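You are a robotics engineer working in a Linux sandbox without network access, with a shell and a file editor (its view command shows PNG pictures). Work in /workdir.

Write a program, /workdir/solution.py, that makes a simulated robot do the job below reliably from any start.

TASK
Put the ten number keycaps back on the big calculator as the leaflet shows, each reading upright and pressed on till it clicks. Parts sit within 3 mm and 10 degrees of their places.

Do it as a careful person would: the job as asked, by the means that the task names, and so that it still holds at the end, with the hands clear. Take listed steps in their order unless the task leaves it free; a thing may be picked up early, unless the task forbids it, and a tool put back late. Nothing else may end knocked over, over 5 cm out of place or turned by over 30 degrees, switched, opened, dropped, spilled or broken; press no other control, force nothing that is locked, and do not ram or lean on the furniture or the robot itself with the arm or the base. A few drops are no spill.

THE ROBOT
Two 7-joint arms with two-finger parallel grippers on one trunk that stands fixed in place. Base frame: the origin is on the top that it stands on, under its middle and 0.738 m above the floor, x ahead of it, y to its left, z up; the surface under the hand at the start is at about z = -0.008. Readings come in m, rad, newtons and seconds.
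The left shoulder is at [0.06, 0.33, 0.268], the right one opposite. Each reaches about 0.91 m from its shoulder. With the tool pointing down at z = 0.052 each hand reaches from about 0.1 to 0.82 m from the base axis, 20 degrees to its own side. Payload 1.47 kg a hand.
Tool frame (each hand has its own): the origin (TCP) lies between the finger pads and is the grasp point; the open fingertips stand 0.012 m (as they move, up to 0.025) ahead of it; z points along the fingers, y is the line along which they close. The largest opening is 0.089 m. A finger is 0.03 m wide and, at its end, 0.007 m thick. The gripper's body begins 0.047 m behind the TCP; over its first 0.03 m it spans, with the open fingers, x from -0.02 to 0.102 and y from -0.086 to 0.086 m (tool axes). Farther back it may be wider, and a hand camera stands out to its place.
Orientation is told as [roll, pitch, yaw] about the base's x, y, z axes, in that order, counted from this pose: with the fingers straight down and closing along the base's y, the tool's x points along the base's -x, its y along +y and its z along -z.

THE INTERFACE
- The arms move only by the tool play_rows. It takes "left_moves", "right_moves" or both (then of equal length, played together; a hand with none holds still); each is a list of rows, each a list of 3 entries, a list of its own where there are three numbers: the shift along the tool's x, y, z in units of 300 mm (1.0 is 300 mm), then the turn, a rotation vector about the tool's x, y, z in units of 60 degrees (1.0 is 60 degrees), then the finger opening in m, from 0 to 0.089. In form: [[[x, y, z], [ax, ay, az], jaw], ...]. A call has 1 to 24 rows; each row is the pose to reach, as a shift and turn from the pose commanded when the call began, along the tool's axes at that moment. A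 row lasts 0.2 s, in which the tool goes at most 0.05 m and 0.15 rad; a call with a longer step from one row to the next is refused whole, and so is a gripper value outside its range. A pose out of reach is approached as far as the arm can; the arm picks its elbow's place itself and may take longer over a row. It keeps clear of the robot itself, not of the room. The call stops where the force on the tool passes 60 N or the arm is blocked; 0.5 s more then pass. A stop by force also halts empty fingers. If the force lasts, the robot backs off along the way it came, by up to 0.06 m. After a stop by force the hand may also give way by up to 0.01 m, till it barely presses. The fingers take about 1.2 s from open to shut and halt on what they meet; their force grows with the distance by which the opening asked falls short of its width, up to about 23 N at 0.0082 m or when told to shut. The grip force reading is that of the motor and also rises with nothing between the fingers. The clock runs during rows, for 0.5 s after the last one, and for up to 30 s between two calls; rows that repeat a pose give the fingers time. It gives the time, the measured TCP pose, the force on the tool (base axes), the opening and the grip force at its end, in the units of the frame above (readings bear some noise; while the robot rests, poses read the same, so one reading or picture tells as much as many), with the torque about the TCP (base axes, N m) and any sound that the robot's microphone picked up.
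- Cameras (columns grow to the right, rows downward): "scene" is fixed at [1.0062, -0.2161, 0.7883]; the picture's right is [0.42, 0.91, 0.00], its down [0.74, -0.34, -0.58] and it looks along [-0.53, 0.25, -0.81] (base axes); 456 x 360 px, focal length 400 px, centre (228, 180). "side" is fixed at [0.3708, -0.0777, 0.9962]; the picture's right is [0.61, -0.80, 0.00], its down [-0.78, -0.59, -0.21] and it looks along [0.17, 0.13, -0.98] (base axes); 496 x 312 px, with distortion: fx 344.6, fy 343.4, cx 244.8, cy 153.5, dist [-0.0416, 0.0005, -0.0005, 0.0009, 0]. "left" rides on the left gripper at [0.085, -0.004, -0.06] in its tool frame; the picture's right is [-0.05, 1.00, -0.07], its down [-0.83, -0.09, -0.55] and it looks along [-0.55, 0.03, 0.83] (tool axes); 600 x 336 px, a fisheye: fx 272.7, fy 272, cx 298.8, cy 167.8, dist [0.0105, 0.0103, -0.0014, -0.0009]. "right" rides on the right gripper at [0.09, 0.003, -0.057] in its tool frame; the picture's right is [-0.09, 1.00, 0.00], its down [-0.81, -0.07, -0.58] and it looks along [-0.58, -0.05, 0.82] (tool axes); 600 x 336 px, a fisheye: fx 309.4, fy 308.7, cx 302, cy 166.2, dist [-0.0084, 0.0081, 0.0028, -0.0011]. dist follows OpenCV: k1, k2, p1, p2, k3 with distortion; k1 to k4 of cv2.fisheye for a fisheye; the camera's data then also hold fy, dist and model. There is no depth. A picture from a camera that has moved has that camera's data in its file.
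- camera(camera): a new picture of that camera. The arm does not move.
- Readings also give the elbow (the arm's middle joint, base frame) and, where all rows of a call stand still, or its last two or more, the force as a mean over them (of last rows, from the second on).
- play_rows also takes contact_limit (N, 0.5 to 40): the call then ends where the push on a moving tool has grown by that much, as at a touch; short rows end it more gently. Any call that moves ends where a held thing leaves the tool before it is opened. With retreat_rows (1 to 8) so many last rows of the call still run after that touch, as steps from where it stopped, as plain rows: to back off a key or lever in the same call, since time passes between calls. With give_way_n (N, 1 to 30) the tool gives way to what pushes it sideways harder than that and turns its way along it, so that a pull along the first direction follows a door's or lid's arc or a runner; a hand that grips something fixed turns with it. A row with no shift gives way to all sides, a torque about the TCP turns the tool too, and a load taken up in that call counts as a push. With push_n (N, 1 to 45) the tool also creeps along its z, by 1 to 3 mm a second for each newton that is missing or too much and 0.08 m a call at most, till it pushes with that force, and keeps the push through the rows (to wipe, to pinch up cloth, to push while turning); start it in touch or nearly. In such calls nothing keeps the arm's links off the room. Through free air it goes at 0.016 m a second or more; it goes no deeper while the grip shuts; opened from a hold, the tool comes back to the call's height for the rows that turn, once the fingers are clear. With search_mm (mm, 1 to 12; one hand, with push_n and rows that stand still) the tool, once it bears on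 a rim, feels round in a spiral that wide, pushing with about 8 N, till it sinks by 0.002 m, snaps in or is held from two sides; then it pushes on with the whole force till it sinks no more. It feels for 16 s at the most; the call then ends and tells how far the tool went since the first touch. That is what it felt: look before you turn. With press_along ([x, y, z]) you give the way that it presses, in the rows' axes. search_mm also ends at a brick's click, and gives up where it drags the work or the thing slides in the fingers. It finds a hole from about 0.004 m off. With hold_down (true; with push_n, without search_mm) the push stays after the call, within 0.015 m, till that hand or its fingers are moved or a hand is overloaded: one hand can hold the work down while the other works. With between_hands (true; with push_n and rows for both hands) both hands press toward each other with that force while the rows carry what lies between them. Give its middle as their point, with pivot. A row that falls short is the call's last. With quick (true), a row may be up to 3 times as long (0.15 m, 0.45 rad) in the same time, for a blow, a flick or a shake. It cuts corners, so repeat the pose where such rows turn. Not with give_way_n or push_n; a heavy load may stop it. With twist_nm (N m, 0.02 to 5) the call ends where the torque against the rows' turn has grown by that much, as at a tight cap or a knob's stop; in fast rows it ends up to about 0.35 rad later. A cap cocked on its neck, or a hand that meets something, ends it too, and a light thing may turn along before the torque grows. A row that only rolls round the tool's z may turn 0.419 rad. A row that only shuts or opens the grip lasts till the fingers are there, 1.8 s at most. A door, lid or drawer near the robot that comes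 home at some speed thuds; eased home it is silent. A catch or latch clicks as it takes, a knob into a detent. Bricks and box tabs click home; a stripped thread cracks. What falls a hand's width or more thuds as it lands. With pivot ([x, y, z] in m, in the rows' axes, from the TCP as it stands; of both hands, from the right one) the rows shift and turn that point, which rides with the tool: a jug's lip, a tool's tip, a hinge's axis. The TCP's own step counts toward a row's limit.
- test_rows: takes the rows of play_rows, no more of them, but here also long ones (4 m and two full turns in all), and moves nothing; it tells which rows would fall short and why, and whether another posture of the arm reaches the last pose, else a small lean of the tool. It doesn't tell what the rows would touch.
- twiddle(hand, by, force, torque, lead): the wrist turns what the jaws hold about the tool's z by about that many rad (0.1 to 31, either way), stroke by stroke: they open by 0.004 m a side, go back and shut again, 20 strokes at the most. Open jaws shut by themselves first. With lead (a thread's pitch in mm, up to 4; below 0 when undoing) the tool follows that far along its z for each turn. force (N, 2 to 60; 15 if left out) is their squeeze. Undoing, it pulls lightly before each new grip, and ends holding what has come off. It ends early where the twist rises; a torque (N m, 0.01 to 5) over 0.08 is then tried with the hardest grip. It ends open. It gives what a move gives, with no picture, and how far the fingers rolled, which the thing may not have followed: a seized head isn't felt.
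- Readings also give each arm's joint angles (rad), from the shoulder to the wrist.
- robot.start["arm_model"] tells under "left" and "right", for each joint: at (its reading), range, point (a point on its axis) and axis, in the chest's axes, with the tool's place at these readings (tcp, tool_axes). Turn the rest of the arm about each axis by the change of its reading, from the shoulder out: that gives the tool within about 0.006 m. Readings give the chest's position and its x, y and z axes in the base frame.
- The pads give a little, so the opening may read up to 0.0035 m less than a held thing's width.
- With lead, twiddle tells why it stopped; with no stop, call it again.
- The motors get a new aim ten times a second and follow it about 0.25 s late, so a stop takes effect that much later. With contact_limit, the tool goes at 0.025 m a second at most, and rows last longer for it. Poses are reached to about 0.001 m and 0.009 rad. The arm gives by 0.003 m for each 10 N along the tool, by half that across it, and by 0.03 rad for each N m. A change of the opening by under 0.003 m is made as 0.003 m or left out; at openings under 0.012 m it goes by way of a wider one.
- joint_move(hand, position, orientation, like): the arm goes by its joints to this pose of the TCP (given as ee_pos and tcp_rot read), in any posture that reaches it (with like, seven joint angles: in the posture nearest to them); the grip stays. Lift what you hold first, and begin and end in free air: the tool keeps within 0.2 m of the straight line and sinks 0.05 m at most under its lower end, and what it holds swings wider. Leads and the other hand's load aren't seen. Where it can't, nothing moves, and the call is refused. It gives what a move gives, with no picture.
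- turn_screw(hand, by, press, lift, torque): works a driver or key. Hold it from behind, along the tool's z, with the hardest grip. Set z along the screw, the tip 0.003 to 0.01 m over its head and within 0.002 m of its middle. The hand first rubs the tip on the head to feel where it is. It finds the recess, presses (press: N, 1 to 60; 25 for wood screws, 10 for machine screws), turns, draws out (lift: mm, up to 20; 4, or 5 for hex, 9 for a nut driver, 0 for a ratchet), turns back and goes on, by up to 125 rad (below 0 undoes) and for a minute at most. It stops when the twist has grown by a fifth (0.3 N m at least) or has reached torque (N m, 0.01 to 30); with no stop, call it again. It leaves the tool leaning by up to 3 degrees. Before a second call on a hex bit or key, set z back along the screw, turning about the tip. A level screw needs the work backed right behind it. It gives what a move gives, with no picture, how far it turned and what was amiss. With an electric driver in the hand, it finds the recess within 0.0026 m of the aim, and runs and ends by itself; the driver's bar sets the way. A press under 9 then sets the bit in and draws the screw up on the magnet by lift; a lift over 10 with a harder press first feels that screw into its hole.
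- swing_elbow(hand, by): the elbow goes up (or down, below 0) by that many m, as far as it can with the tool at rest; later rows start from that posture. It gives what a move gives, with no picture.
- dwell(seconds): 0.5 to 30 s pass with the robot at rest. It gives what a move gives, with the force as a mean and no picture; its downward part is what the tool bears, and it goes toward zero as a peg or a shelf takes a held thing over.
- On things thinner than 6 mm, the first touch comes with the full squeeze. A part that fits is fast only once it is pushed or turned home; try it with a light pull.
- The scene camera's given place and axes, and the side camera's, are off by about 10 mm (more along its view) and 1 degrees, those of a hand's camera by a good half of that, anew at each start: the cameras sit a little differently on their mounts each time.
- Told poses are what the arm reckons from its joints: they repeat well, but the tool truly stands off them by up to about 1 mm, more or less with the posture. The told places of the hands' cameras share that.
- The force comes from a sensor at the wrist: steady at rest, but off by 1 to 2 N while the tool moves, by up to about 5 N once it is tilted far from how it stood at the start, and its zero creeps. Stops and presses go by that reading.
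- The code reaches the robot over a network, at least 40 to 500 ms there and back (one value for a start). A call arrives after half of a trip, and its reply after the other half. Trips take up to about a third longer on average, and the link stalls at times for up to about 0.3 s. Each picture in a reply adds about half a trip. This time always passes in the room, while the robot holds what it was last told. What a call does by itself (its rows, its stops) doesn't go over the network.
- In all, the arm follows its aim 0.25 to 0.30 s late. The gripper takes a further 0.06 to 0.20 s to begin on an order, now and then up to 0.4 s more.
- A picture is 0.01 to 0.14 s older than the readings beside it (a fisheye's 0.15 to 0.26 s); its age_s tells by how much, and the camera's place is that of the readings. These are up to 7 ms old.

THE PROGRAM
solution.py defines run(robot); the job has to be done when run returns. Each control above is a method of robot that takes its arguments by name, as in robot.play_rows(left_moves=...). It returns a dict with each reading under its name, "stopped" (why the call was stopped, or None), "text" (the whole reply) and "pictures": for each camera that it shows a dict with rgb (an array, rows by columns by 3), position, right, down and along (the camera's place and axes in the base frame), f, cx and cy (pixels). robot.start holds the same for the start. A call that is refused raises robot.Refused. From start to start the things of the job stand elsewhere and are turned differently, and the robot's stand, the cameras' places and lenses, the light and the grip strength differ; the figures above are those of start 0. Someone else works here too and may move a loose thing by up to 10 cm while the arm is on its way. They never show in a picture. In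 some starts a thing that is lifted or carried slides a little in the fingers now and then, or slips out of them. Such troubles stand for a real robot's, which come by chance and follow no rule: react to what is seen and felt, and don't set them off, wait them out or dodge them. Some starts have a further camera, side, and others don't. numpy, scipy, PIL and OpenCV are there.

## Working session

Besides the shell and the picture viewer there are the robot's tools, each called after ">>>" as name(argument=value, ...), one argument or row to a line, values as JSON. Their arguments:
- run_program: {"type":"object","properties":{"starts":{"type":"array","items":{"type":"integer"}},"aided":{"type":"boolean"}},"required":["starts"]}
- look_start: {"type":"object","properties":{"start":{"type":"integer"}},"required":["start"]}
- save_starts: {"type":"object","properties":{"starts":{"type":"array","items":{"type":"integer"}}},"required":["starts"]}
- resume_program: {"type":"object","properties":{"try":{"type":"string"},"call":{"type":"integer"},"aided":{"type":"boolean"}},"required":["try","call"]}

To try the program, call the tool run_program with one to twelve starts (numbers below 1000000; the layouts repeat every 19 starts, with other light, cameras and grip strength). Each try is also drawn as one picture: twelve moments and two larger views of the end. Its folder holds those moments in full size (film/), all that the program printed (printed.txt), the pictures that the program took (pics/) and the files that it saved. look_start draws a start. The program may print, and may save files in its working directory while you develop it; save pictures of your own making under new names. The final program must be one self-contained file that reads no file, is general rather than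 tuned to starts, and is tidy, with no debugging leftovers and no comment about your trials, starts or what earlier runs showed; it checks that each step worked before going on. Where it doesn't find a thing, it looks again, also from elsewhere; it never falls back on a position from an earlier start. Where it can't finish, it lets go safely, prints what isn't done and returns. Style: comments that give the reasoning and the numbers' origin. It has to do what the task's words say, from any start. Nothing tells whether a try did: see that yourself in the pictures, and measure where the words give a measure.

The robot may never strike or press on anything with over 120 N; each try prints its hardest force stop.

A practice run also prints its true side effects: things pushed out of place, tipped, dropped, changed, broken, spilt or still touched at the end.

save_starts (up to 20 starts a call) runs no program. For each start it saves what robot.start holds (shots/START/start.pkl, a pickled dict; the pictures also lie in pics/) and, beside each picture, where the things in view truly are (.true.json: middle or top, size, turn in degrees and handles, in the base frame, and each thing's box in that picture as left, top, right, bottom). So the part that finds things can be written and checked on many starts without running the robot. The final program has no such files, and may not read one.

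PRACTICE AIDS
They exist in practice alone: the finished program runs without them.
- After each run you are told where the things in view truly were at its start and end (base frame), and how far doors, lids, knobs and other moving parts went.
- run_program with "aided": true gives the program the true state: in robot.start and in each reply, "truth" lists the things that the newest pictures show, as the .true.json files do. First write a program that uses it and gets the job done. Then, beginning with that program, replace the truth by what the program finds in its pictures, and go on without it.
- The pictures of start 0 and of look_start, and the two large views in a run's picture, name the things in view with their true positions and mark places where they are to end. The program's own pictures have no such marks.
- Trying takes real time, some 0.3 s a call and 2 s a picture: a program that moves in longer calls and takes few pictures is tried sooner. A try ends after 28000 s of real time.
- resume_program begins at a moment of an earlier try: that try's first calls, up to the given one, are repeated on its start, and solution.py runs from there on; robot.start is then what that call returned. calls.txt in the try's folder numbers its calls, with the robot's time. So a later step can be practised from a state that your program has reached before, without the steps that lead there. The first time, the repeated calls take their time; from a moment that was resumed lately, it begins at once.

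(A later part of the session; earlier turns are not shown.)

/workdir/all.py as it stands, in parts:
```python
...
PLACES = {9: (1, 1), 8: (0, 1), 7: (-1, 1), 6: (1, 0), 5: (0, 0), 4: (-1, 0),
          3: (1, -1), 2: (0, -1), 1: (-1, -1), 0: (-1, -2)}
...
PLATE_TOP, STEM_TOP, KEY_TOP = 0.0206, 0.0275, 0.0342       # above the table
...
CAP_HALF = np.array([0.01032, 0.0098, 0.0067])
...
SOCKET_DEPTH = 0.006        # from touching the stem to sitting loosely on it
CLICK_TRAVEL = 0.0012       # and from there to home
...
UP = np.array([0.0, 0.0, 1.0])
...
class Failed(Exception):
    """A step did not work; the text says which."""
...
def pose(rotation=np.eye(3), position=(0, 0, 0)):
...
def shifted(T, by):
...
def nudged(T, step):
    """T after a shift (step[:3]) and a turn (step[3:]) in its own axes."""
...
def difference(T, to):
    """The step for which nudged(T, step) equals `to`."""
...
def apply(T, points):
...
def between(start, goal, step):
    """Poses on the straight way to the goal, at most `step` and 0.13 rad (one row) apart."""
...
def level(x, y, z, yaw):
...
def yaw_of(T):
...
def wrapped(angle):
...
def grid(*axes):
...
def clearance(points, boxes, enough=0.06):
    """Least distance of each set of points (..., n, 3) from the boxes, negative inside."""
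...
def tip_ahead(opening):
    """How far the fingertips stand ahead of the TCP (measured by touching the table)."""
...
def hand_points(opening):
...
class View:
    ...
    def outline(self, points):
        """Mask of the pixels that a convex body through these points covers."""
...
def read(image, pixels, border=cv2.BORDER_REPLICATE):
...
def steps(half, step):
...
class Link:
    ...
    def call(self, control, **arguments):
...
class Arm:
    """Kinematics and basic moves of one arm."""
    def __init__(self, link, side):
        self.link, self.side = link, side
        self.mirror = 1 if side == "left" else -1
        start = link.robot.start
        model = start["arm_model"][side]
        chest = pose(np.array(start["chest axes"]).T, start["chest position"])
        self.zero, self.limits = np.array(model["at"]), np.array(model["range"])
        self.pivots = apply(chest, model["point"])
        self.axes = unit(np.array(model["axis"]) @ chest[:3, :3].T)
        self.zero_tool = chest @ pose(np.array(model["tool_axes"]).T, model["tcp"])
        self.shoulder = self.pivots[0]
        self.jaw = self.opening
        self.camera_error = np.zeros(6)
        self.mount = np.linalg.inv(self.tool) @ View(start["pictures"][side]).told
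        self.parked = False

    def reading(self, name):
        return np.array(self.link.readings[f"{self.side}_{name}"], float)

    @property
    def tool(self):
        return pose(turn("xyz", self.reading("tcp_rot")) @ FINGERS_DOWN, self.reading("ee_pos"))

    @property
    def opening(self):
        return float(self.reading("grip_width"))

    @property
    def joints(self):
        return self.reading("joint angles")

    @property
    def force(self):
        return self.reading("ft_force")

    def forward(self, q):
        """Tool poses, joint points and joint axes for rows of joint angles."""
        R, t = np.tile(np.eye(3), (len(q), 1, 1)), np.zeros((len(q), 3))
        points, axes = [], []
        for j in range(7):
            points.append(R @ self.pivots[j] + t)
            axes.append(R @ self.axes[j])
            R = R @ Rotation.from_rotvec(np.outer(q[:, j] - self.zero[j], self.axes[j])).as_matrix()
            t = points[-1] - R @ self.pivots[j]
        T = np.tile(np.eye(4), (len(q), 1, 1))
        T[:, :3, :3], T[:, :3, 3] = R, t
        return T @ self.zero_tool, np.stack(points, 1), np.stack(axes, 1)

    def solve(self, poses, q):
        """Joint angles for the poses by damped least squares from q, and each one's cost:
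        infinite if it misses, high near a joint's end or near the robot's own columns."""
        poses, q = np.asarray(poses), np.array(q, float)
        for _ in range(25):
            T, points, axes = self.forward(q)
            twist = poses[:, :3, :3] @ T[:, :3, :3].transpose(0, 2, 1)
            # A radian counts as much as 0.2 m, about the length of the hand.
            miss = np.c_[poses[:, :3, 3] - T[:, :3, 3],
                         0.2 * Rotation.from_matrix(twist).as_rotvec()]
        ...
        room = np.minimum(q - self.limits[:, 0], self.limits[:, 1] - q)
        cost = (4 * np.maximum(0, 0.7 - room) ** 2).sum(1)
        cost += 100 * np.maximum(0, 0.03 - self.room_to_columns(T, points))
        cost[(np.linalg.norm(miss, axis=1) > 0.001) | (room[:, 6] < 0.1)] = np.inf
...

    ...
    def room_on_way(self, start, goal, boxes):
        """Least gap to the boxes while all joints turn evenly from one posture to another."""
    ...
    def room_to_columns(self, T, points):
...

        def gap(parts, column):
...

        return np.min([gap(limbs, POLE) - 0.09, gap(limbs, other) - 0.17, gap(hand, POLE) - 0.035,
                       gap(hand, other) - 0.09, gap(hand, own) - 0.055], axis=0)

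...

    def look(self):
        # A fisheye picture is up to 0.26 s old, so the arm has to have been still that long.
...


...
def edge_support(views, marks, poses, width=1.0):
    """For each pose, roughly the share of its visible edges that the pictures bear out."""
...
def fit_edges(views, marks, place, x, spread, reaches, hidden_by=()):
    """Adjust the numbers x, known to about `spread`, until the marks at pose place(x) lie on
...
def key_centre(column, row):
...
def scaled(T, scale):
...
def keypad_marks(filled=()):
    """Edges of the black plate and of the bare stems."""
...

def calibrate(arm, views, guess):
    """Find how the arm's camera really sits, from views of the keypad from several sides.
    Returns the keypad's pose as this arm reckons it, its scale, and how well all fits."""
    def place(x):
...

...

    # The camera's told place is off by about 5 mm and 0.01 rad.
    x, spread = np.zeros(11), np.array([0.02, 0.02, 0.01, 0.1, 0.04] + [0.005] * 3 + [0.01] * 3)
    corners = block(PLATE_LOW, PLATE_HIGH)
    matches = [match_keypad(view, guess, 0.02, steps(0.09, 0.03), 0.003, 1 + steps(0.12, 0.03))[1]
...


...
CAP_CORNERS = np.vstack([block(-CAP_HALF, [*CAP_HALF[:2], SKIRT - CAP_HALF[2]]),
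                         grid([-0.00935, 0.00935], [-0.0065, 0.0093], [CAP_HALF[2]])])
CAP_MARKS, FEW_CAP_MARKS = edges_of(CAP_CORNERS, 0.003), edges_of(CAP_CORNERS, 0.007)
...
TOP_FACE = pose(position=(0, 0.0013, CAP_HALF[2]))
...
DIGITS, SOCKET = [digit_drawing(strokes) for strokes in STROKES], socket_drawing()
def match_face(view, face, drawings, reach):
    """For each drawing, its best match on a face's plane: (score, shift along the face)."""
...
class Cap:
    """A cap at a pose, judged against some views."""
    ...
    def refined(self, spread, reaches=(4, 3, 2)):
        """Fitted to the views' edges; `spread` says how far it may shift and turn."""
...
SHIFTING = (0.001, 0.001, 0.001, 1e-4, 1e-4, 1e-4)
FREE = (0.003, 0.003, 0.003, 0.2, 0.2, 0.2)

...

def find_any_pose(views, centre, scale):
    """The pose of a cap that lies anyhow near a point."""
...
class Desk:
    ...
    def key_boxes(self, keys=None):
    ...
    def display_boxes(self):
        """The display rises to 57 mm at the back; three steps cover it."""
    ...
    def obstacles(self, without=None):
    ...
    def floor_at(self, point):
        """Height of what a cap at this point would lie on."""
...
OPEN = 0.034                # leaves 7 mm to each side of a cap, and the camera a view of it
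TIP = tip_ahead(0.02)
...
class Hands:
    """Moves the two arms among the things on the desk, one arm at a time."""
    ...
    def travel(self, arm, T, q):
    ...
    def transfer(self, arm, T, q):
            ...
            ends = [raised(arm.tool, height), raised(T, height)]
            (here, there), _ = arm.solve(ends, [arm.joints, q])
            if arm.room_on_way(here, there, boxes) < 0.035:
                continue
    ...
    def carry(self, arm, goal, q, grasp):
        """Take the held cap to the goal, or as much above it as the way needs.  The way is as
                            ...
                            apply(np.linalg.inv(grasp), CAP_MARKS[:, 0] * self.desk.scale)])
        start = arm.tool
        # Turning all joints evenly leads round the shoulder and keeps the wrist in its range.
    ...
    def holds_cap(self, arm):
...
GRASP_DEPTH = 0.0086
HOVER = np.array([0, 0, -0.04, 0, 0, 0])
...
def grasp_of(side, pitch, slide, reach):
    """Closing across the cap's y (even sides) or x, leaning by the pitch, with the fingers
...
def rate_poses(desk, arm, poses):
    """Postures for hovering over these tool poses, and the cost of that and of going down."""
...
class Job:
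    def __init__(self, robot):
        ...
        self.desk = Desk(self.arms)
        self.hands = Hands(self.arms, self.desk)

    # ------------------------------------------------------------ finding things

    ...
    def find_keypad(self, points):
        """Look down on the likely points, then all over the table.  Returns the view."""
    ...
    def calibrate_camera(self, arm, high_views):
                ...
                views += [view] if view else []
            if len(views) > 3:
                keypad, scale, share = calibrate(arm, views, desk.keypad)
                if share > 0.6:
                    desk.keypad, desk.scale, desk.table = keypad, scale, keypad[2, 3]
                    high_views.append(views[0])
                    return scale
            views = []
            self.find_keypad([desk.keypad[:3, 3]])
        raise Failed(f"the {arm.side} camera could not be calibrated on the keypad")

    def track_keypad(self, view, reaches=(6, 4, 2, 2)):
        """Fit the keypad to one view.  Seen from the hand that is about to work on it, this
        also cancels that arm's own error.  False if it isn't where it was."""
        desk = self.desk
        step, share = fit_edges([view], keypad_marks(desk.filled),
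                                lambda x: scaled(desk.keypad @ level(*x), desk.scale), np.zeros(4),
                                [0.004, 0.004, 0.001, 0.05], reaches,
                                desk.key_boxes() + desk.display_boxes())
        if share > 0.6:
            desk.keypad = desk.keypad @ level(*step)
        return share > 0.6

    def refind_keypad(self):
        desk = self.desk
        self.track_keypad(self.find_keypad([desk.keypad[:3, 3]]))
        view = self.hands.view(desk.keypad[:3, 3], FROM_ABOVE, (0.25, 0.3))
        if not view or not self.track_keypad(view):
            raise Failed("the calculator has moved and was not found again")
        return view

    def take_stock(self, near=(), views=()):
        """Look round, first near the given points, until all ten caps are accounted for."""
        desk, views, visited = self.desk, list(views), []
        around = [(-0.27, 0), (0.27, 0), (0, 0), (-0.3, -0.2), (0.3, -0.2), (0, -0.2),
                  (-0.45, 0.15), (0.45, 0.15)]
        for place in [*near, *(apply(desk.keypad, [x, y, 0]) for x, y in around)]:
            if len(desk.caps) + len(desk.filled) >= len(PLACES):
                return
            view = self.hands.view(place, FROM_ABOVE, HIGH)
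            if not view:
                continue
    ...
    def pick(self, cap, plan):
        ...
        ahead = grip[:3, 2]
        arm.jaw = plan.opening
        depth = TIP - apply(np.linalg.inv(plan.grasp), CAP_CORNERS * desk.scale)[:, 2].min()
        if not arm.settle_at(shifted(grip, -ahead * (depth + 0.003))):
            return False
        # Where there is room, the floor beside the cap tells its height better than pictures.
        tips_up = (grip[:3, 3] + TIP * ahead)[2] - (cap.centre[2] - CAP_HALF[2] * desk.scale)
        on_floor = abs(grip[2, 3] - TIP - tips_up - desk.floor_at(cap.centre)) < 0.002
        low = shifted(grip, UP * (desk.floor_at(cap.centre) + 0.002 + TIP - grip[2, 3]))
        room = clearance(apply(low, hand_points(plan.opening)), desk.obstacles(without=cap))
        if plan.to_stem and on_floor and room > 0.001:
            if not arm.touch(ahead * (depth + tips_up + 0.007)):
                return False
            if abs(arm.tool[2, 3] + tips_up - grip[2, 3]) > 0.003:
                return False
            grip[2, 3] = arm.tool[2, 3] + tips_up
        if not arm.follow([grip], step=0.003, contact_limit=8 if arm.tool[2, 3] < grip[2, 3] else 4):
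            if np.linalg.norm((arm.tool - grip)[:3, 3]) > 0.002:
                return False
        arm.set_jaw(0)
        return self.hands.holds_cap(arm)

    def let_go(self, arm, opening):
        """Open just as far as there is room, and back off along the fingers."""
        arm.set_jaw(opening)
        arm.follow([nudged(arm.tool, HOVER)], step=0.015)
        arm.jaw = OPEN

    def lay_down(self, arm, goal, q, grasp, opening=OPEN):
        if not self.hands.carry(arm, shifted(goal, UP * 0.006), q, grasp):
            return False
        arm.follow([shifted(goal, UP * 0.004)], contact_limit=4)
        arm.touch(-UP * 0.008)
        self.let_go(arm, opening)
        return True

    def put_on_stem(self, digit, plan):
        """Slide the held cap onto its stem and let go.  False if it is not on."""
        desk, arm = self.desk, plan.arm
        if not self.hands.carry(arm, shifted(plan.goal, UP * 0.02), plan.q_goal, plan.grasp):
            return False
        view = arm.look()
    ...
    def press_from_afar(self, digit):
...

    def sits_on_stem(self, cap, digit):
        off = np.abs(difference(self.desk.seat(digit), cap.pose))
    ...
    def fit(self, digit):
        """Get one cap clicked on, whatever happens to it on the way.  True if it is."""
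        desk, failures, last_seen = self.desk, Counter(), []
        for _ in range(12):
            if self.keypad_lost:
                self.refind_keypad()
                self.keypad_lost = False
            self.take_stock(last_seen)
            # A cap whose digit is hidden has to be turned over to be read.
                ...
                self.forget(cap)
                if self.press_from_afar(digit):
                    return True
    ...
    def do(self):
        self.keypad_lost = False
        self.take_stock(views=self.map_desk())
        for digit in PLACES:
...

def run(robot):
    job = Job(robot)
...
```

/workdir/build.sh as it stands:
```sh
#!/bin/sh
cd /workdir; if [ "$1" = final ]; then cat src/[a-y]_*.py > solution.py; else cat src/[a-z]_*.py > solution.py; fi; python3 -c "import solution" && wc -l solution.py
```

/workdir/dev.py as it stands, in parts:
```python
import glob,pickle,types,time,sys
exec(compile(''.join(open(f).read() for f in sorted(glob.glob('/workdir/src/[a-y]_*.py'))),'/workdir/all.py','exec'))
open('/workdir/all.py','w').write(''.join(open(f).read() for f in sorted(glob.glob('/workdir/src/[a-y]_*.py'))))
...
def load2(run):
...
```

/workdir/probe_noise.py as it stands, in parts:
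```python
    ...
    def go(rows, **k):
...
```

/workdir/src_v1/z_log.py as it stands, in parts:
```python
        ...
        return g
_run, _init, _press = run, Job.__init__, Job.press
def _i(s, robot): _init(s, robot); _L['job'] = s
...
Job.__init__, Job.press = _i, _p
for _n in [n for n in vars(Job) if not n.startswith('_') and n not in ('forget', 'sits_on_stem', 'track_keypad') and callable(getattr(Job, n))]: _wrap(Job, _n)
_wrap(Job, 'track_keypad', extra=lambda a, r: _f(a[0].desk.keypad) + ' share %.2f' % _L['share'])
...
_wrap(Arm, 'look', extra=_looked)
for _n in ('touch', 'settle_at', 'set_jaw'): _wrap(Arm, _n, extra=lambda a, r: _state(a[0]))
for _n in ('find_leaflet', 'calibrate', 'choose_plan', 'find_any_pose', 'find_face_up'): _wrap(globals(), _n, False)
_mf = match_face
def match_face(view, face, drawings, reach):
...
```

```bash
cd /workdir && python3 - <<'E'
import re
def sub(f,a,b,n=1):
    s=open(f).read(); assert s.count(a)>=1,(f,a); 
    assert n==0 or s.count(a)==n,(f,a,s.count(a)); open(f,'w').write(s.replace(a,b))
def cut(f,a,b,new):
    s=open(f).read(); i=s.index(a); j=s.index(b,i); open(f,'w').write(s[:i]+new+s[j:])
open('ed.py','w').write('''def sub(f,a,b,n=1):
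    import glob; f=glob.glob(f'/workdir/src/{f}_*.py')[0]
    s=open(f).read(); assert s.count(a)>=1,(f,a)
    assert n==0 or s.count(a)==n,(f,a,s.count(a)); open(f,'w').write(s.replace(a,b))
def cut(f,a,b,new):
    import glob; f=glob.glob(f'/workdir/src/{f}_*.py')[0]
    s=open(f).read(); i=s.index(a); j=s.index(b,i) if b else len(s); open(f,'w').write(s[:i]+new+s[j:])
''')
E
python3 - <<'E'
import sys; sys.path.insert(0,'/workdir')
from ed import *
sub('b','''        self.pivots = apply(chest''','''        # The elbow is straight at 0.4 rad, and the robot won't stretch it quite that far.
        self.limits[3, 0] = 0.72
        self.pivots = apply(chest''')
sub('b','''        self.jaw = self.opening
''','''        self.aim, self.jaw = self.tool, self.opening        # what it was last told
        self.table = None                                   # the table's height as it feels it
''')
sub('b','''        cost = (4 * np.maximum(0, 0.7 - room) ** 2).sum(1)
        cost += 100''','''        cost = (4 * np.maximum(0, [0.7, 0.7, 0.7, 0.4, 0.7, 0.7, 0.7] - room) ** 2).sum(1)
        cost += np.maximum(0, 1.4 - q[:, 3]) + 10 * np.maximum(0, -self.mirror * T[:, 1, 3] - 0.05)
        cost += 100''')
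sub('b','''infinite if it misses, high near a joint's end or near the robot's own columns."""''','''infinite if it misses; high near a joint's end, stretched out, reaching across, or
        near the robot's own columns."""''')
sub('b','gap(hand, other) - 0.09,','gap(hand, other) - 0.11,')
cut('b','''        self.parked = False
        return self.is_at(T)''','    def look(self):','''        self.parked = False
        self.aim = T if self.is_at(T) else self.tool
        return self.is_at(T)

    def is_at(self, T):
        off = difference(self.tool, T)
        return np.linalg.norm(off[:3]) < 0.004 and np.linalg.norm(off[3:]) < 0.04

    def play(self, poses, **options):
        """One row for each pose.  True if nothing stopped the arm."""
        moves = [difference(self.aim, T) for T in poses]
        rows = [[(m[:3] / 0.3).tolist(), (m[3:] / (np.pi / 3)).tolist(), float(self.jaw)]
                for m in moves]
        reply = self.link.call("play_rows", **{f"{self.side}_moves": rows}, **options)
        arrived = not reply["stopped"] and "out of reach" not in reply["text"]
        self.aim = poses[-1] if arrived else self.tool
        return arrived

    def follow(self, path, step=0.04, **options):
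        """Move through the poses in straight rows.  True if nothing stopped the arm."""
        fine = [self.aim]
        for goal in path:
            fine += between(fine[-1], goal, step)
        # Twenty rows turn by less than half a turn, so their rotation vectors don't wrap.
        for k in range(1, len(fine), 20):
            if not self.play(fine[k:k + 20], **options):
                return False
            # Rows count from the robot's own aim, about which the readings scatter by half a
            # millimetre.  Heeding each in part keeps track of it and averages that out.
            self.aim = nudged(self.aim, 0.4 * difference(self.aim, self.tool))
        return True

    def shift(self, by, **options):
        return self.follow([shifted(self.aim, by)], **options)

    def touch(self, by, force=3.0):
        """Creep along `by` until the push has grown by `force`.  True if it met something."""
        self.shift(by, step=0.0015, contact_limit=force)
        return "force" in str(self.link.readings["stopped"])

    def push_down(self, step, limit, rest, done):
        """Push harder step by step until done() or the force is `limit` over that at `rest`,
        then ease off.  A millimetre adds about 2.2 N.  The arm also bends sideways under load,
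        which jams a cap, so the aim gives way to side forces by 0.3 mm a newton."""
        for _ in range(int(limit / 1500 / step) + 2):
            force = self.force - rest
            if done() or force[2] > limit:
                break
            down = min(step, 0.001 + (limit - force[2]) / 2200)
            if not self.play([shifted(self.aim, np.r_[0.0003 * force[:2], -down])] * 3):
                break
        self.play([pose(self.aim[:3, :3], self.tool[:3, 3] + 0.001 * UP)] * 2)

    def set_jaw(self, opening):
        self.jaw = opening
        self.play([self.aim] * 3)

''')
sub('d','''def calibrate(arm, views, guess):
    """Find how the arm's camera really sits, from views of the keypad from several sides.
    Returns''','''def calibrate(arm, views, guess, height_spread):
    """Find how the arm's camera really sits, from views of the keypad from several sides.
    Returns''')
sub('d','''    x, spread = np.zeros(11), np.array([0.02, 0.02, 0.01, 0.1, 0.04] + [0.005] * 3 + [0.01] * 3)
''','''    x = np.zeros(11)
    spread = np.array([0.02, 0.02, height_spread, 0.1, 0.04] + [0.005] * 3 + [0.01] * 3)
''')
sub('g','''            (here, there), _ = arm.solve(ends, [arm.joints, q])
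            if arm.room_on_way(here, there, boxes) < 0.035:''','''            (here, there), costs = arm.solve(ends, [arm.joints, q])
            if np.isinf(costs[1]) or arm.room_on_way(here, there, boxes) < 0.035:''')
sub('g','start = arm.tool','start = arm.aim')
cut('i','''            if len(views) > 3:''','    def refind_keypad','''            if len(views) > 3:
                keypad, scale, share = calibrate(arm, views, desk.keypad, 0.01)
                if share > 0.6:
                    desk.keypad, desk.scale, desk.table = keypad, scale, keypad[2, 3]
                if share > 0.6 and self.feel_height(arm):
                    keypad[2, 3] = desk.table = arm.table
                    desk.keypad, desk.scale, _ = calibrate(arm, views, keypad, 1e-5)
                    if self.track_keypad(arm.look()):
                        high_views.append(views[0])
                        return desk.scale
            views = []
            self.find_keypad([desk.keypad[:3, 3]])
        raise Failed(f"the {arm.side} camera could not be calibrated on the keypad")

    def go_over(self, digit, arms):
        """Bring the handiest of the arms over a digit's place, pointing down."""
        desk = self.desk
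        poses = [desk.seat(digit) @ grasp_of(side, 0, 0, -0.005) for side in range(4)]
        options = [(cost + arm.parked, arm, T, q) for arm in arms
                   for T, q, cost in zip(poses, *rate_poses(desk, arm, poses))]
        for cost, arm, T, q in sorted(options, key=lambda option: option[0]):
            if np.isfinite(cost) and self.hands.travel(arm, nudged(T, HOVER), q):
                return arm
        raise Failed("the keypad is out of reach")

    def touch_place(self, arm, digit, height):
        """With the shut fingertips, feel for something at about this height over the table at
        a digit's place.  Returns how much higher it is, or None if nothing is there."""
        desk = self.desk
        goal = apply(desk.keypad, desk.scale * (key_centre(*PLACES[digit]) + UP * height))
        goal[2] += tip_ahead(0)
        arm.set_jaw(0)
        if arm.follow([pose(arm.aim[:3, :3], goal + UP * 0.008)], contact_limit=4):
            if not arm.touch(-UP * 0.013):
                return None
        return arm.tool[2, 3] - goal[2]

    def feel_height(self, arm):
        """Pictures leave heights in doubt by 1 to 2 mm, so touch the middle stem."""
        hover = self.go_over(5, [arm]).aim
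        higher = self.touch_place(arm, 5, STEM_TOP)
        arm.follow([hover], step=0.015)
        arm.set_jaw(OPEN)
        if higher is None or abs(higher) > 0.004:
            return False
        arm.table = self.desk.keypad[2, 3] + higher
        return True

    def track_keypad(self, view):
        """Fit the keypad to one view.  Seen from the hand that is about to work on it, this
        also cancels that arm's own error.  False if it isn't where it was."""
        desk = self.desk
        before = level(*desk.keypad[:2, 3], view.arm.table, yaw_of(desk.keypad))

        def moved(x):
            return before @ level(x[0], x[1], 0, x[2])

        step, share = fit_edges([view], keypad_marks(desk.filled),
                                lambda x: scaled(moved(x), desk.scale), np.zeros(3),
                                [0.004, 0.004, 0.05], (6, 4, 2, 2),
                                desk.key_boxes() + desk.display_boxes())
        self.keypad_lost = share < 0.6
        if not self.keypad_lost:
            desk.keypad = moved(step)
        return not self.keypad_lost

''')
cut('i','''        arm.jaw = plan.opening
        depth =''','    def sits_on_stem','''        arm.jaw = plan.opening
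        depth = TIP - apply(np.linalg.inv(plan.grasp), CAP_CORNERS * desk.scale)[:, 2].min()
        if not arm.follow([shifted(grip, -ahead * (depth + 0.003))], contact_limit=6):
            return False
        # Where there is room, the floor beside the cap tells its height better than pictures.
        floor = desk.floor_at(cap.centre)
        low = pose(grip[:3, :3], [*grip[:2, 3], floor + TIP + 0.002])
        room = clearance(apply(low, hand_points(plan.opening)), desk.obstacles(without=cap))
        tips_up = 2 * CAP_HALF[2] * desk.scale - depth
        if plan.to_stem and abs(grip[2, 3] - TIP - tips_up - floor) < 0.002 and room > 0.001:
            arm.touch(ahead * (depth + tips_up + 0.007))
            if abs(arm.tool[2, 3] + tips_up - grip[2, 3]) > 0.003:
                return False
            grip[2, 3] = arm.tool[2, 3] + tips_up
        arm.follow([grip], step=0.003, contact_limit=4)
        if np.linalg.norm((arm.tool - grip)[:3, 3]) > 0.002:
            return False
        arm.set_jaw(0)
        return self.hands.holds_cap(arm)

    def let_go(self, arm, opening):
        """Open just as far as there is room, and back off along the fingers."""
        arm.set_jaw(opening)
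        arm.follow([nudged(arm.aim, HOVER)], step=0.01)
        arm.set_jaw(OPEN)

    def lay_down(self, arm, goal, q, grasp, opening=OPEN):
        if not self.hands.carry(arm, shifted(goal, UP * 0.006), q, grasp):
            return False
        if arm.follow([shifted(goal, UP * 0.004)], contact_limit=4):
            arm.touch(-UP * 0.008)
        self.let_go(arm, opening)
        return True

    def put_on_stem(self, digit, plan):
        """Slide the held cap onto its stem and let go.  False if it is not on."""
        desk, arm = self.desk, plan.arm
        if not self.hands.carry(arm, shifted(plan.goal, UP * 0.02), plan.q_goal, plan.grasp):
            return False
        # Cap and stems are measured in one picture, so the camera's error drops out.
        view = arm.look()
        held = find_held(view, plan.grasp, digit, desk.scale)
        if not self.track_keypad(view) or held is None:
            return False
        seat = desk.seat(digit) @ held
        on_stem = CLICK_TRAVEL + SOCKET_DEPTH

        def height():
            return arm.tool[2, 3] - seat[2, 3]

        # The socket's mouth catches the stem from 2 mm off; beyond that, try to either side.
        for aside in (0, 0.003, -0.003):
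            above = shifted(seat, aside * seat[:3, 0] + UP * (on_stem + 0.004))
            if not arm.follow([above], contact_limit=5) or not self.hands.holds_cap(arm):
                break
            # It stops 1.5 mm short of the loose seat: the fingers stay high between the keys.
            rest = arm.force
            if arm.touch(-UP * (0.004 + SOCKET_DEPTH - 0.0015), 6):
                arm.push_down(0.002, 10, rest, lambda: height() < on_stem - 0.0035)
            if not self.hands.holds_cap(arm):
                break
            if height() < on_stem - 0.0025:
                self.let_go(arm, arm.opening + 0.0025)
                return True
            arm.follow([above], step=0.006)
        arm.shift(UP * 0.01)
        return False

    def press(self, arm, digit):
        """See from above that the cap sits on its stem, and push it home with the fingertips."""
        desk, hover, view = self.desk, arm.aim, arm.look()
        if not self.track_keypad(view):
            return False
        loose = shifted(desk.seat(digit), UP * CLICK_TRAVEL)
        if not self.sits_on_stem(Cap(loose, desk.scale, [view]).refined(SINKING), digit):
            return False
        rest = arm.force
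        higher = self.touch_place(arm, digit, KEY_TOP)
        if higher is not None and higher < SOCKET_DEPTH - 0.0005:
            # A push fit takes up to 42 N; the robot stops itself at 60.
            arm.push_down(0.003, 48, rest, self.has_clicked)
        arm.follow([hover], step=0.015)
        arm.jaw = OPEN
        return self.has_clicked()

    def has_clicked(self):
        return "snap" in str(self.link.heard)

''')
sub('i','''        desk, failures, last_seen = self.desk, Counter(), []
''','''        desk, failures, last_seen = self.desk, Counter(), []
        self.link.heard.clear()
''')
sub('i','self.press_from_afar(digit)','self.press(self.go_over(digit, self.arms), digit)')
sub('i','''                self.refind_keypad()
                self.keypad_lost = False
''','''                self.refind_keypad()
''')
sub('i','''        self.keypad_lost = False
        self.take_stock(views''','''        self.take_stock(views''')
sub('i','''        self.hands = Hands(self.arms, self.desk)
''','''        self.hands = Hands(self.arms, self.desk)
        self.keypad_lost = False
''')
sub('e','''FREE = (''','''SINKING = (0.001, 0.001, 0.003, 0.05, 0.05, 0.05)
FREE = (''')
sub('e','''def find_any_pose(''','''def find_held(view, grasp, digit, scale):
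    """The grasp that the view's own hand really has on a cap, or None if that cap isn't seen
    upright in it.  The pads square it up, but it may have slid along them."""
    view.valid[view.outline(apply(view.tool @ np.linalg.inv(grasp), CAP_CORNERS * 1.3))] = 1

    def place(x):
        return scaled(view.tool @ pose(position=[*x, 0]) @ np.linalg.inv(grasp), scale)

    slides = grid(steps(0.008, 0.0005), steps(0.001, 0.0005))
    support = edge_support([view], CAP_MARKS, [place(x) for x in slides])
    x, _ = fit_edges([view], CAP_MARKS, place, slides[support.argmax()], [0.001, 0.001], (3, 2))
    scores = [score for score, _ in match_face(view, place(x) @ TOP_FACE, DIGITS, 0.0016)]
    # The fingers shade the digit, so it scores less than in the open.
    if np.argmax(scores) != digit or scores[digit] < 0.45:
        return None
    return grasp @ pose(position=[*-x, 0])


def find_any_pose(''')
sub('z',"('touch', 'settle_at', 'set_jaw')","('touch', 'set_jaw')")
cut('z',"_run, _init, _press","for _n in [n for n in vars(Job)","""_run, _init, _press = run, Job.__init__, Arm.push_down
def _i(s, robot): _init(s, robot); _L['job'] = s
def _p(arm, *a):
    _L['press'] = arm
    try: return _press(arm, *a)
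    finally: _L['press'] = None
Job.__init__, Arm.push_down = _i, _p
""")
sub('z',"('forget', 'sits_on_stem', 'track_keypad')","('forget', 'has_clicked', 'track_keypad')")
sub('z',"'find_face_up')","'find_face_up', 'find_held')")
cut('z',"_mf = match_face","def run(robot)","")
E
cat > t13.py <<'E'
from dev import *
ims=[]
for run in sys.argv[1:]:
    d,arms,vs=load2(run); s=d['desk']['scale']
    for i,v in enumerate(vs):
        if 0.014<v.p['opening']<0.023:
            tr=v.p['truth']; t=min([t for t in tr if 'number' in t['name']],key=lambda t:np.linalg.norm(t['centre']-apply(v.tool,[0,0,.023])))
            side=int(round(wrapped(yaw_of(v.tool)-np.pi-np.radians(t['yaw']))/(np.pi/2)))%4
            g=grasp_of(side,0,0,GRASP_DEPTH-CAP_HALF[2])
            dig=[k for k in PLACES if k not in v.p['filled']][0]
            h=find_held(v,g,dig,s); h2=find_held(v,grasp_of(side+2,0,0,GRASP_DEPTH-CAP_HALF[2]),dig,s)
            P=scaled(v.tool@np.linalg.inv(g if h is None else h),s)
            sc=np.array([m[0] for m in match_face(v,P@TOP_FACE,DIGITS,.0016)])
            print(i,v.arm.side[0],dig,side,'true',(apply(np.linalg.inv(v.tool),t['centre'])*1e3-[0,0,23]).round(1),'fit',None if h is None else (np.linalg.inv(h)[:2,3]*1e3).round(1),'%.2f %.2f'%(sc[dig],np.delete(sc,dig).max()),'flipped ok!' if h2 is not None else '')
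E
python3 t13.py 015_start2 015_start1; ./build.sh
```

```text
41 l 9 2 true [-0.8  1.1  0.2] fit [0.3 0.7] 0.70 0.56 
43 l 8 3 true [-2.   0.1  0.1] fit [ 0.6 -0. ] 0.88 0.75 
45 l 7 0 true [-0.1 -0.7 -0.2] fit [0.6 0.3] 0.85 0.60 
47 l 6 2 true [-2.3  0.7  0.9] fit [0.1 0.9] 0.67 0.53 
52 l 6 0 true [-0.6 -0.9  0.7] fit [-0.1  0.1] 0.86 0.70 flipped ok!
54 l 5 1 true [ 0.8  0.  -0.5] fit [0.5 0. ] 0.83 0.67 
60 r 4 2 true [-0.6 -0.1 -0.9] fit [-1.4 -0.1] 0.67 0.49 
65 l 4 0 true [-1.2 -1.2  0. ] fit [0.1 0.2] 0.86 0.58 
70 r 4 3 true [-0.8 -0.5  0.2] fit [-1.2 -0.3] 0.86 0.50 
76 r 3 0 true [-0.6  0.2  0.1] fit [-0.2 -0.3] 0.81 0.65 
82 r 2 1 true [ 0.   0.2 -0.7] fit [-0.7 -0.4] 0.77 0.57 
84 r 1 0 true [ 0.6  0.4 -0.1] fit [-0.1 -0.4] 0.78 0.60 
86 l 0 2 true [-2.   0.8 -0.3] fit [-0.5  0.6] 0.54 0.45 
91 l 0 0 true [-0.9 -1.   0.2] fit [-0.8  0.2] 0.82 0.66 
37 l 9 2 true [ 0.9  0.3 -0.8] fit [1.  0.2] 0.85 0.64 
39 l 8 3 true [-1.3  0.7 -0.1] fit [ 0.1 -0. ] 0.86 0.74 flipped ok!
44 r 8 1 true [-0.   0.4 -1.1] fit [-0.8  0.1] 0.91 0.77 
46 l 7 2 true [ 0.4 -0.2 -0.7] fit [0.4 0.8] 0.77 0.52 
48 l 6 2 true [-0.9  0.5 -0.1] fit [0.1 1.3] 0.75 0.61 flipped ok!
50 r 5 0 true [-0.  -0.6 -0. ] fit [-0.3 -0.5] 0.86 0.69 
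52 r 4 0 true [-0.4 -0.5 -0.2] fit [-0.2 -0.1] 0.87 0.57 
54 l 3 0 true [-0.  -0.2 -0.4] fit [1.2 0.1] 0.89 0.74 
56 l 2 1 true [ 0.7 -0.5 -0.1] fit [1.  0.8] 0.90 0.64 
58 l 1 2 true [ 0.4  0.4 -0.5] fit [ 0.7 -0. ] 0.76 0.56 
60 l 0 0 true [ 1.5 -0.5  0.5] fit [2.2 0.7] 0.86 0.69 
1665 solution.py
```

```bash
cd /workdir && python3 - <<'E'
from ed import *
sub('e','grid(steps(0.008, 0.0005), steps(0.001, 0.0005))','grid(steps(0.008, 0.0005), [0])')
sub('e','[0.001, 0.001], (3, 2))','[0.001, 0.0002], (4, 2))')
E
./build.sh
```

```text
1665 solution.py
```

>>> run_program(
  starts=[0,7,8,12,15,9],
  aided=true,
)

```text
start 0: the program ran to its end; ended at 959 s after 574 calls; force stops 0; side effects: none; picture: runs/017_start0/film.png
truly, at the start (base frame, m): big desk calculator middle [0.495, 0.112, 0.02], turned 19.0 degrees; number keycap middle [0.376, 0.022, 0.003], turned -114.0 degrees; number keycap middle [0.314, -0.016, 0.003], turned -166.0 degrees; number keycap middle [0.337, 0.168, 0.003], turned -67.0 degrees; number keycap middle [0.205, 0.126, 0.003], turned -33.0 degrees; number keycap middle [0.177, 0.0, 0.003], turned -100.0 degrees; number keycap middle [0.721, 0.131, 0.003], turned 97.0 degrees; number keycap middle [0.843, -0.01, -0.001], turned 154.0 degrees; number keycap middle [0.674, 0.195, 0.003], turned 81.0 degrees; number keycap middle [0.745, 0.213, 0.003], turned 34.0 degrees; number keycap middle [0.829, 0.17, 0.003], turned 51.0 degrees; calculator leaflet middle [0.432, 0.386, 0.125], turned 16.0 degrees; blue keycap tray middle [0.267, 0.056, -0.002], turned 20.0 degrees
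truly, at the end (base frame, m): big desk calculator middle [0.495, 0.112, 0.02], turned 19.0 degrees; number keycap middle [0.476, 0.081, 0.018], turned 19.0 degrees; number keycap middle [0.52, 0.124, 0.018], turned 19.0 degrees; number keycap middle [0.485, 0.056, 0.018], turned 19.0 degrees; number keycap middle [0.528, 0.099, 0.018], turned 18.0 degrees; number keycap middle [0.493, 0.031, 0.018], turned 19.0 degrees; number keycap middle [0.468, 0.106, 0.018], turned 19.0 degrees; number keycap middle [0.511, 0.065, 0.018], turned 19.0 degrees; number keycap middle [0.502, 0.09, 0.018], turned 18.0 degrees; number keycap middle [0.494, 0.115, 0.018], turned 19.0 degrees; number keycap middle [0.537, 0.074, 0.018], turned 19.0 degrees
filled [9, 8, 7, 6, 5, 4, 3, 2, 1, 0] real 846 pics 76 fails {'sits_on_stem': 12} laid 2

start 7: the program ran to its end; ended at 977 s after 637 calls; force stops 0; side effects: none; picture: runs/017_start7/film.png
truly, at the start (base frame, m): big desk calculator middle [0.345, -0.032, 0.024], turned -88.0 degrees; number keycap middle [0.276, 0.199, 0.004], turned 96.0 degrees; number keycap middle [0.309, 0.286, 0.004], turned -28.0 degrees; number keycap middle [0.317, 0.233, 0.004], turned -122.0 degrees; number keycap middle [0.414, 0.241, 0.004], turned -83.0 degrees; number keycap middle [0.346, 0.366, 0.004], turned -27.0 degrees; number keycap middle [0.28, -0.186, 0.004], turned -40.0 degrees; number keycap middle [0.251, -0.268, 0.01], turned 132.0 degrees; number keycap middle [0.345, -0.159, 0.004], turned 177.0 degrees; number keycap middle [0.357, -0.291, 0.004], turned 108.0 degrees; number keycap middle [0.311, -0.331, 0.004], turned 161.0 degrees; calculator leaflet middle [0.591, -0.102, 0.126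], turned -80.0 degrees; brown keycap tray middle [0.352, -0.264, -0.001], turned -85.0 degrees; blue keycap tray middle [0.369, 0.261, -0.001], turned -107.0 degrees
truly, at the end (base frame, m): big desk calculator middle [0.277, -0.001, 0.024], turned -94.0 degrees; number keycap middle [0.253, 0.03, 0.022], turned -95.0 degrees; number keycap middle [0.278, -0.032, 0.022], turned -93.0 degrees; number keycap middle [0.224, 0.032, 0.022], turned -94.0 degrees; number keycap middle [0.249, -0.03, 0.022], turned -94.0 degrees; number keycap middle [0.195, 0.034, 0.022], turned -94.0 degrees; number keycap middle [0.282, 0.029, 0.022], turned -94.0 degrees; number keycap middle [0.222, 0.002, 0.022], turned -96.0 degrees; number keycap middle [0.251, 0.0, 0.022], turned -94.0 degrees; number keycap middle [0.28, -0.002, 0.022], turned -93.0 degrees; number keycap middle [0.22, -0.028, 0.022], turned -94.0 degrees
filled [9, 8, 7, 6, 5, 4, 3, 2, 1, 0] real 824 pics 101 fails {'find_leaflet': 1, 'inspect': 4, 'sits_on_stem': 13, 'pick': 1, 'find_held': 1, 'put_on_stem': 1} laid 2

start 8: the program ran to its end; ended at 1014 s after 618 calls; force stops 0; side effects: none; picture: runs/017_start8/film.png
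truly, at the start (base frame, m): big desk calculator middle [0.343, 0.057, 0.027], turned -107.0 degrees; number keycap middle [0.256, 0.251, 0.009], turned -145.0 degrees; number keycap middle [0.263, 0.321, 0.009], turned -77.0 degrees; number keycap middle [0.386, 0.262, 0.009], turned 30.0 degrees; number keycap middle [0.35, 0.351, 0.009], turned -158.0 degrees; number keycap middle [0.279, 0.365, 0.009], turned -34.0 degrees; number keycap middle [0.272, -0.156, 0.009], turned 34.0 degrees; number keycap middle [0.163, -0.252, 0.006], turned -36.0 degrees; number keycap middle [0.424, -0.164, 0.014], turned -118.0 degrees; number keycap middle [0.386, -0.272, 0.009], turned 100.0 degrees; number keycap middle [0.288, -0.294, 0.009], turned 177.0 degrees; brown keycap tray middle [0.318, -0.24, 0.005], turned -94.0 degrees; calculator leaflet middle [0.595, 0.066, 0.132], turned -101.0 degrees; blue keycap tray middle [0.328, 0.323, 0.005], turned -91.0 degrees
truly, at the end (base frame, m): big desk calculator middle [0.342, 0.055, 0.027], turned -106.0 degrees; number keycap middle [0.327, 0.09, 0.026], turned -106.0 degrees; number keycap middle [0.337, 0.027, 0.026], turned -106.0 degrees; number keycap middle [0.301, 0.097, 0.026], turned -107.0 degrees; number keycap middle [0.311, 0.035, 0.026], turned -104.0 degrees; number keycap middle [0.274, 0.105, 0.026], turned -107.0 degrees; number keycap middle [0.353, 0.082, 0.026], turned -107.0 degrees; number keycap middle [0.293, 0.07, 0.026], turned -106.0 degrees; number keycap middle [0.319, 0.062, 0.026], turned -108.0 degrees; number keycap middle [0.345, 0.055, 0.026], turned -107.0 degrees; number keycap middle [0.285, 0.043, 0.026], turned -106.0 degrees
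filled [9, 8, 7, 6, 5, 4, 3, 2, 1, 0] real 837 pics 88 fails {'reach': 5, 'transfer': 7, 'refused': 17, 'inspect': 1, 'sits_on_stem': 13} laid 2

start 12: the program ran to its end; ended at 983 s after 550 calls; force stops 0; side effects: none; picture: runs/017_start12/film.png
truly, at the start (base frame, m): big desk calculator middle [0.295, 0.086, 0.024], turned -117.0 degrees; number keycap middle [0.282, 0.276, 0.014], turned 54.0 degrees; number keycap middle [0.416, 0.353, 0.006], turned 27.0 degrees; number keycap middle [0.392, 0.228, 0.006], turned 70.0 degrees; number keycap middle [0.456, 0.227, 0.006], turned -153.0 degrees; number keycap middle [0.466, 0.343, 0.006], turned 80.0 degrees; number keycap middle [0.131, -0.015, 0.006], turned 80.0 degrees; number keycap middle [0.078, -0.113, 0.006], turned -146.0 degrees; number keycap middle [0.248, -0.093, 0.006], turned -27.0 degrees; number keycap middle [0.191, -0.211, 0.006], turned -78.0 degrees; number keycap middle [0.076, -0.162, 0.006], turned 57.0 degrees; calculator leaflet middle [0.513, -0.03, 0.128], turned -120.0 degrees; blue keycap tray middle [0.44, 0.292, 0.002], turned -134.0 degrees; brown keycap tray middle [0.146, -0.109, 0.002], turned -122.0 degrees
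truly, at the end (base frame, m): big desk calculator middle [0.295, 0.085, 0.024], turned -117.0 degrees; number keycap middle [0.286, 0.122, 0.023], turned -118.0 degrees; number keycap middle [0.284, 0.059, 0.023], turned -117.0 degrees; number keycap middle [0.262, 0.135, 0.023], turned -117.0 degrees; number keycap middle [0.26, 0.071, 0.023], turned -117.0 degrees; number keycap middle [0.237, 0.147, 0.023], turned -120.0 degrees; number keycap middle [0.311, 0.109, 0.023], turned -116.0 degrees; number keycap middle [0.249, 0.109, 0.023], turned -118.0 degrees; number keycap middle [0.273, 0.097, 0.023], turned -116.0 degrees; number keycap middle [0.298, 0.084, 0.023], turned -119.0 degrees; number keycap middle [0.236, 0.084, 0.023], turned -117.0 degrees
filled [9, 8, 7, 6, 5, 4, 3, 2, 1, 0] real 817 pics 80 fails {'find_leaflet': 1, 'sits_on_stem': 14, 'refused': 1, 'reach': 1, 'transfer': 1} laid 3

start 15: the program ran to its end; ended at 1487 s after 968 calls; force stops 0; side effects: none; picture: runs/017_start15/film.png
truly, at the start (base frame, m): big desk calculator middle [0.328, -0.073, 0.026], turned -84.0 degrees; number keycap middle [0.218, 0.017, 0.004], turned -83.0 degrees; number keycap middle [0.184, 0.123, 0.008], turned 73.0 degrees; number keycap middle [0.343, 0.104, 0.008], turned 50.0 degrees; number keycap middle [0.216, 0.181, 0.008], turned -84.0 degrees; number keycap middle [0.194, 0.254, 0.008], turned -30.0 degrees; number keycap middle [0.271, -0.263, 0.008], turned -159.0 degrees; number keycap middle [0.285, -0.332, 0.008], turned 28.0 degrees; number keycap middle [0.329, -0.235, 0.008], turned -73.0 degrees; number keycap middle [0.347, -0.285, 0.008], turned 162.0 degrees; number keycap middle [0.327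, -0.362, 0.008], turned -161.0 degrees; calculator leaflet middle [0.546, -0.033, 0.13], turned -81.0 degrees; brown keycap tray middle [0.353, -0.305, 0.003], turned -80.0 degrees; blue keycap tray middle [0.251, 0.186, 0.003], turned -72.0 degrees
truly, at the end (base frame, m): big desk calculator middle [0.328, -0.073, 0.026], turned -84.0 degrees; number keycap middle [0.236, 0.102, 0.008], turned -60.0 degrees; number keycap middle [0.334, -0.101, 0.025], turned -84.0 degrees; number keycap middle [0.273, -0.049, 0.025], turned -85.0 degrees; number keycap middle [0.306, -0.104, 0.025], turned -88.0 degrees; number keycap middle [0.245, -0.052, 0.025], turned -83.0 degrees; number keycap middle [0.328, -0.044, 0.025], turned -83.0 degrees; number keycap middle [0.275, -0.078, 0.025], turned -85.0 degrees; number keycap middle [0.303, -0.075, 0.025], turned -85.0 degrees; number keycap middle [0.331, -0.072, 0.025], turned -86.0 degrees; number keycap middle [0.278, -0.106, 0.025], turned -84.0 degrees
Not done: the 4 is not on.
filled [9, 8, 7, 6, 5, 3, 2, 1, 0] real 1256 pics 147 fails {'sits_on_stem': 23, 'fit': 1} laid 14

start 9: the program ran to its end; ended at 821 s after 539 calls; force stops 0; side effects: none; picture: runs/017_start9/film.png
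truly, at the start (base frame, m): big desk calculator middle [0.294, 0.078, 0.018], turned -123.0 degrees; number keycap middle [0.329, 0.28, 0.001], turned 31.0 degrees; number keycap middle [0.358, 0.351, 0.001], turned 27.0 degrees; number keycap middle [0.445, 0.219, 0.001], turned 8.0 degrees; number keycap middle [0.408, 0.325, 0.001], turned 22.0 degrees; number keycap middle [0.439, 0.358, 0.001], turned 140.0 degrees; number keycap middle [0.138, -0.028, 0.001], turned -110.0 degrees; number keycap middle [0.121, -0.103, 0.001], turned -159.0 degrees; number keycap middle [0.236, -0.072, 0.001], turned 117.0 degrees; number keycap middle [0.254, -0.123, 0.001], turned 160.0 degrees; number keycap middle [0.087, -0.192, 0.001], turned 72.0 degrees; calculator leaflet middle [0.515, -0.076, 0.123], turned -122.0 degrees; blue keycap tray middle [0.447, 0.311, -0.003], turned -122.0 degrees; brown keycap tray middle [0.166, -0.134, -0.003], turned -121.0 degrees
truly, at the end (base frame, m): big desk calculator middle [0.292, 0.075, 0.018], turned -122.0 degrees; number keycap middle [0.287, 0.112, 0.017], turned -122.0 degrees; number keycap middle [0.28, 0.05, 0.017], turned -124.0 degrees; number keycap middle [0.264, 0.126, 0.017], turned -122.0 degrees; number keycap middle [0.257, 0.064, 0.017], turned -120.0 degrees; number keycap middle [0.241, 0.141, 0.017], turned -122.0 degrees; number keycap middle [0.31, 0.097, 0.017], turned -119.0 degrees; number keycap middle [0.249, 0.103, 0.017], turned -121.0 degrees; number keycap middle [0.272, 0.088, 0.017], turned -121.0 degrees; number keycap middle [0.295, 0.073, 0.017], turned -122.0 degrees; number keycap middle [0.234, 0.079, 0.017], turned -123.0 degrees
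filled [9, 8, 7, 6, 5, 4, 3, 2, 1, 0] real 704 pics 81 fails {'inspect': 2, 'refused': 4, 'transfer': 1, 'sits_on_stem': 12} laid 2
```

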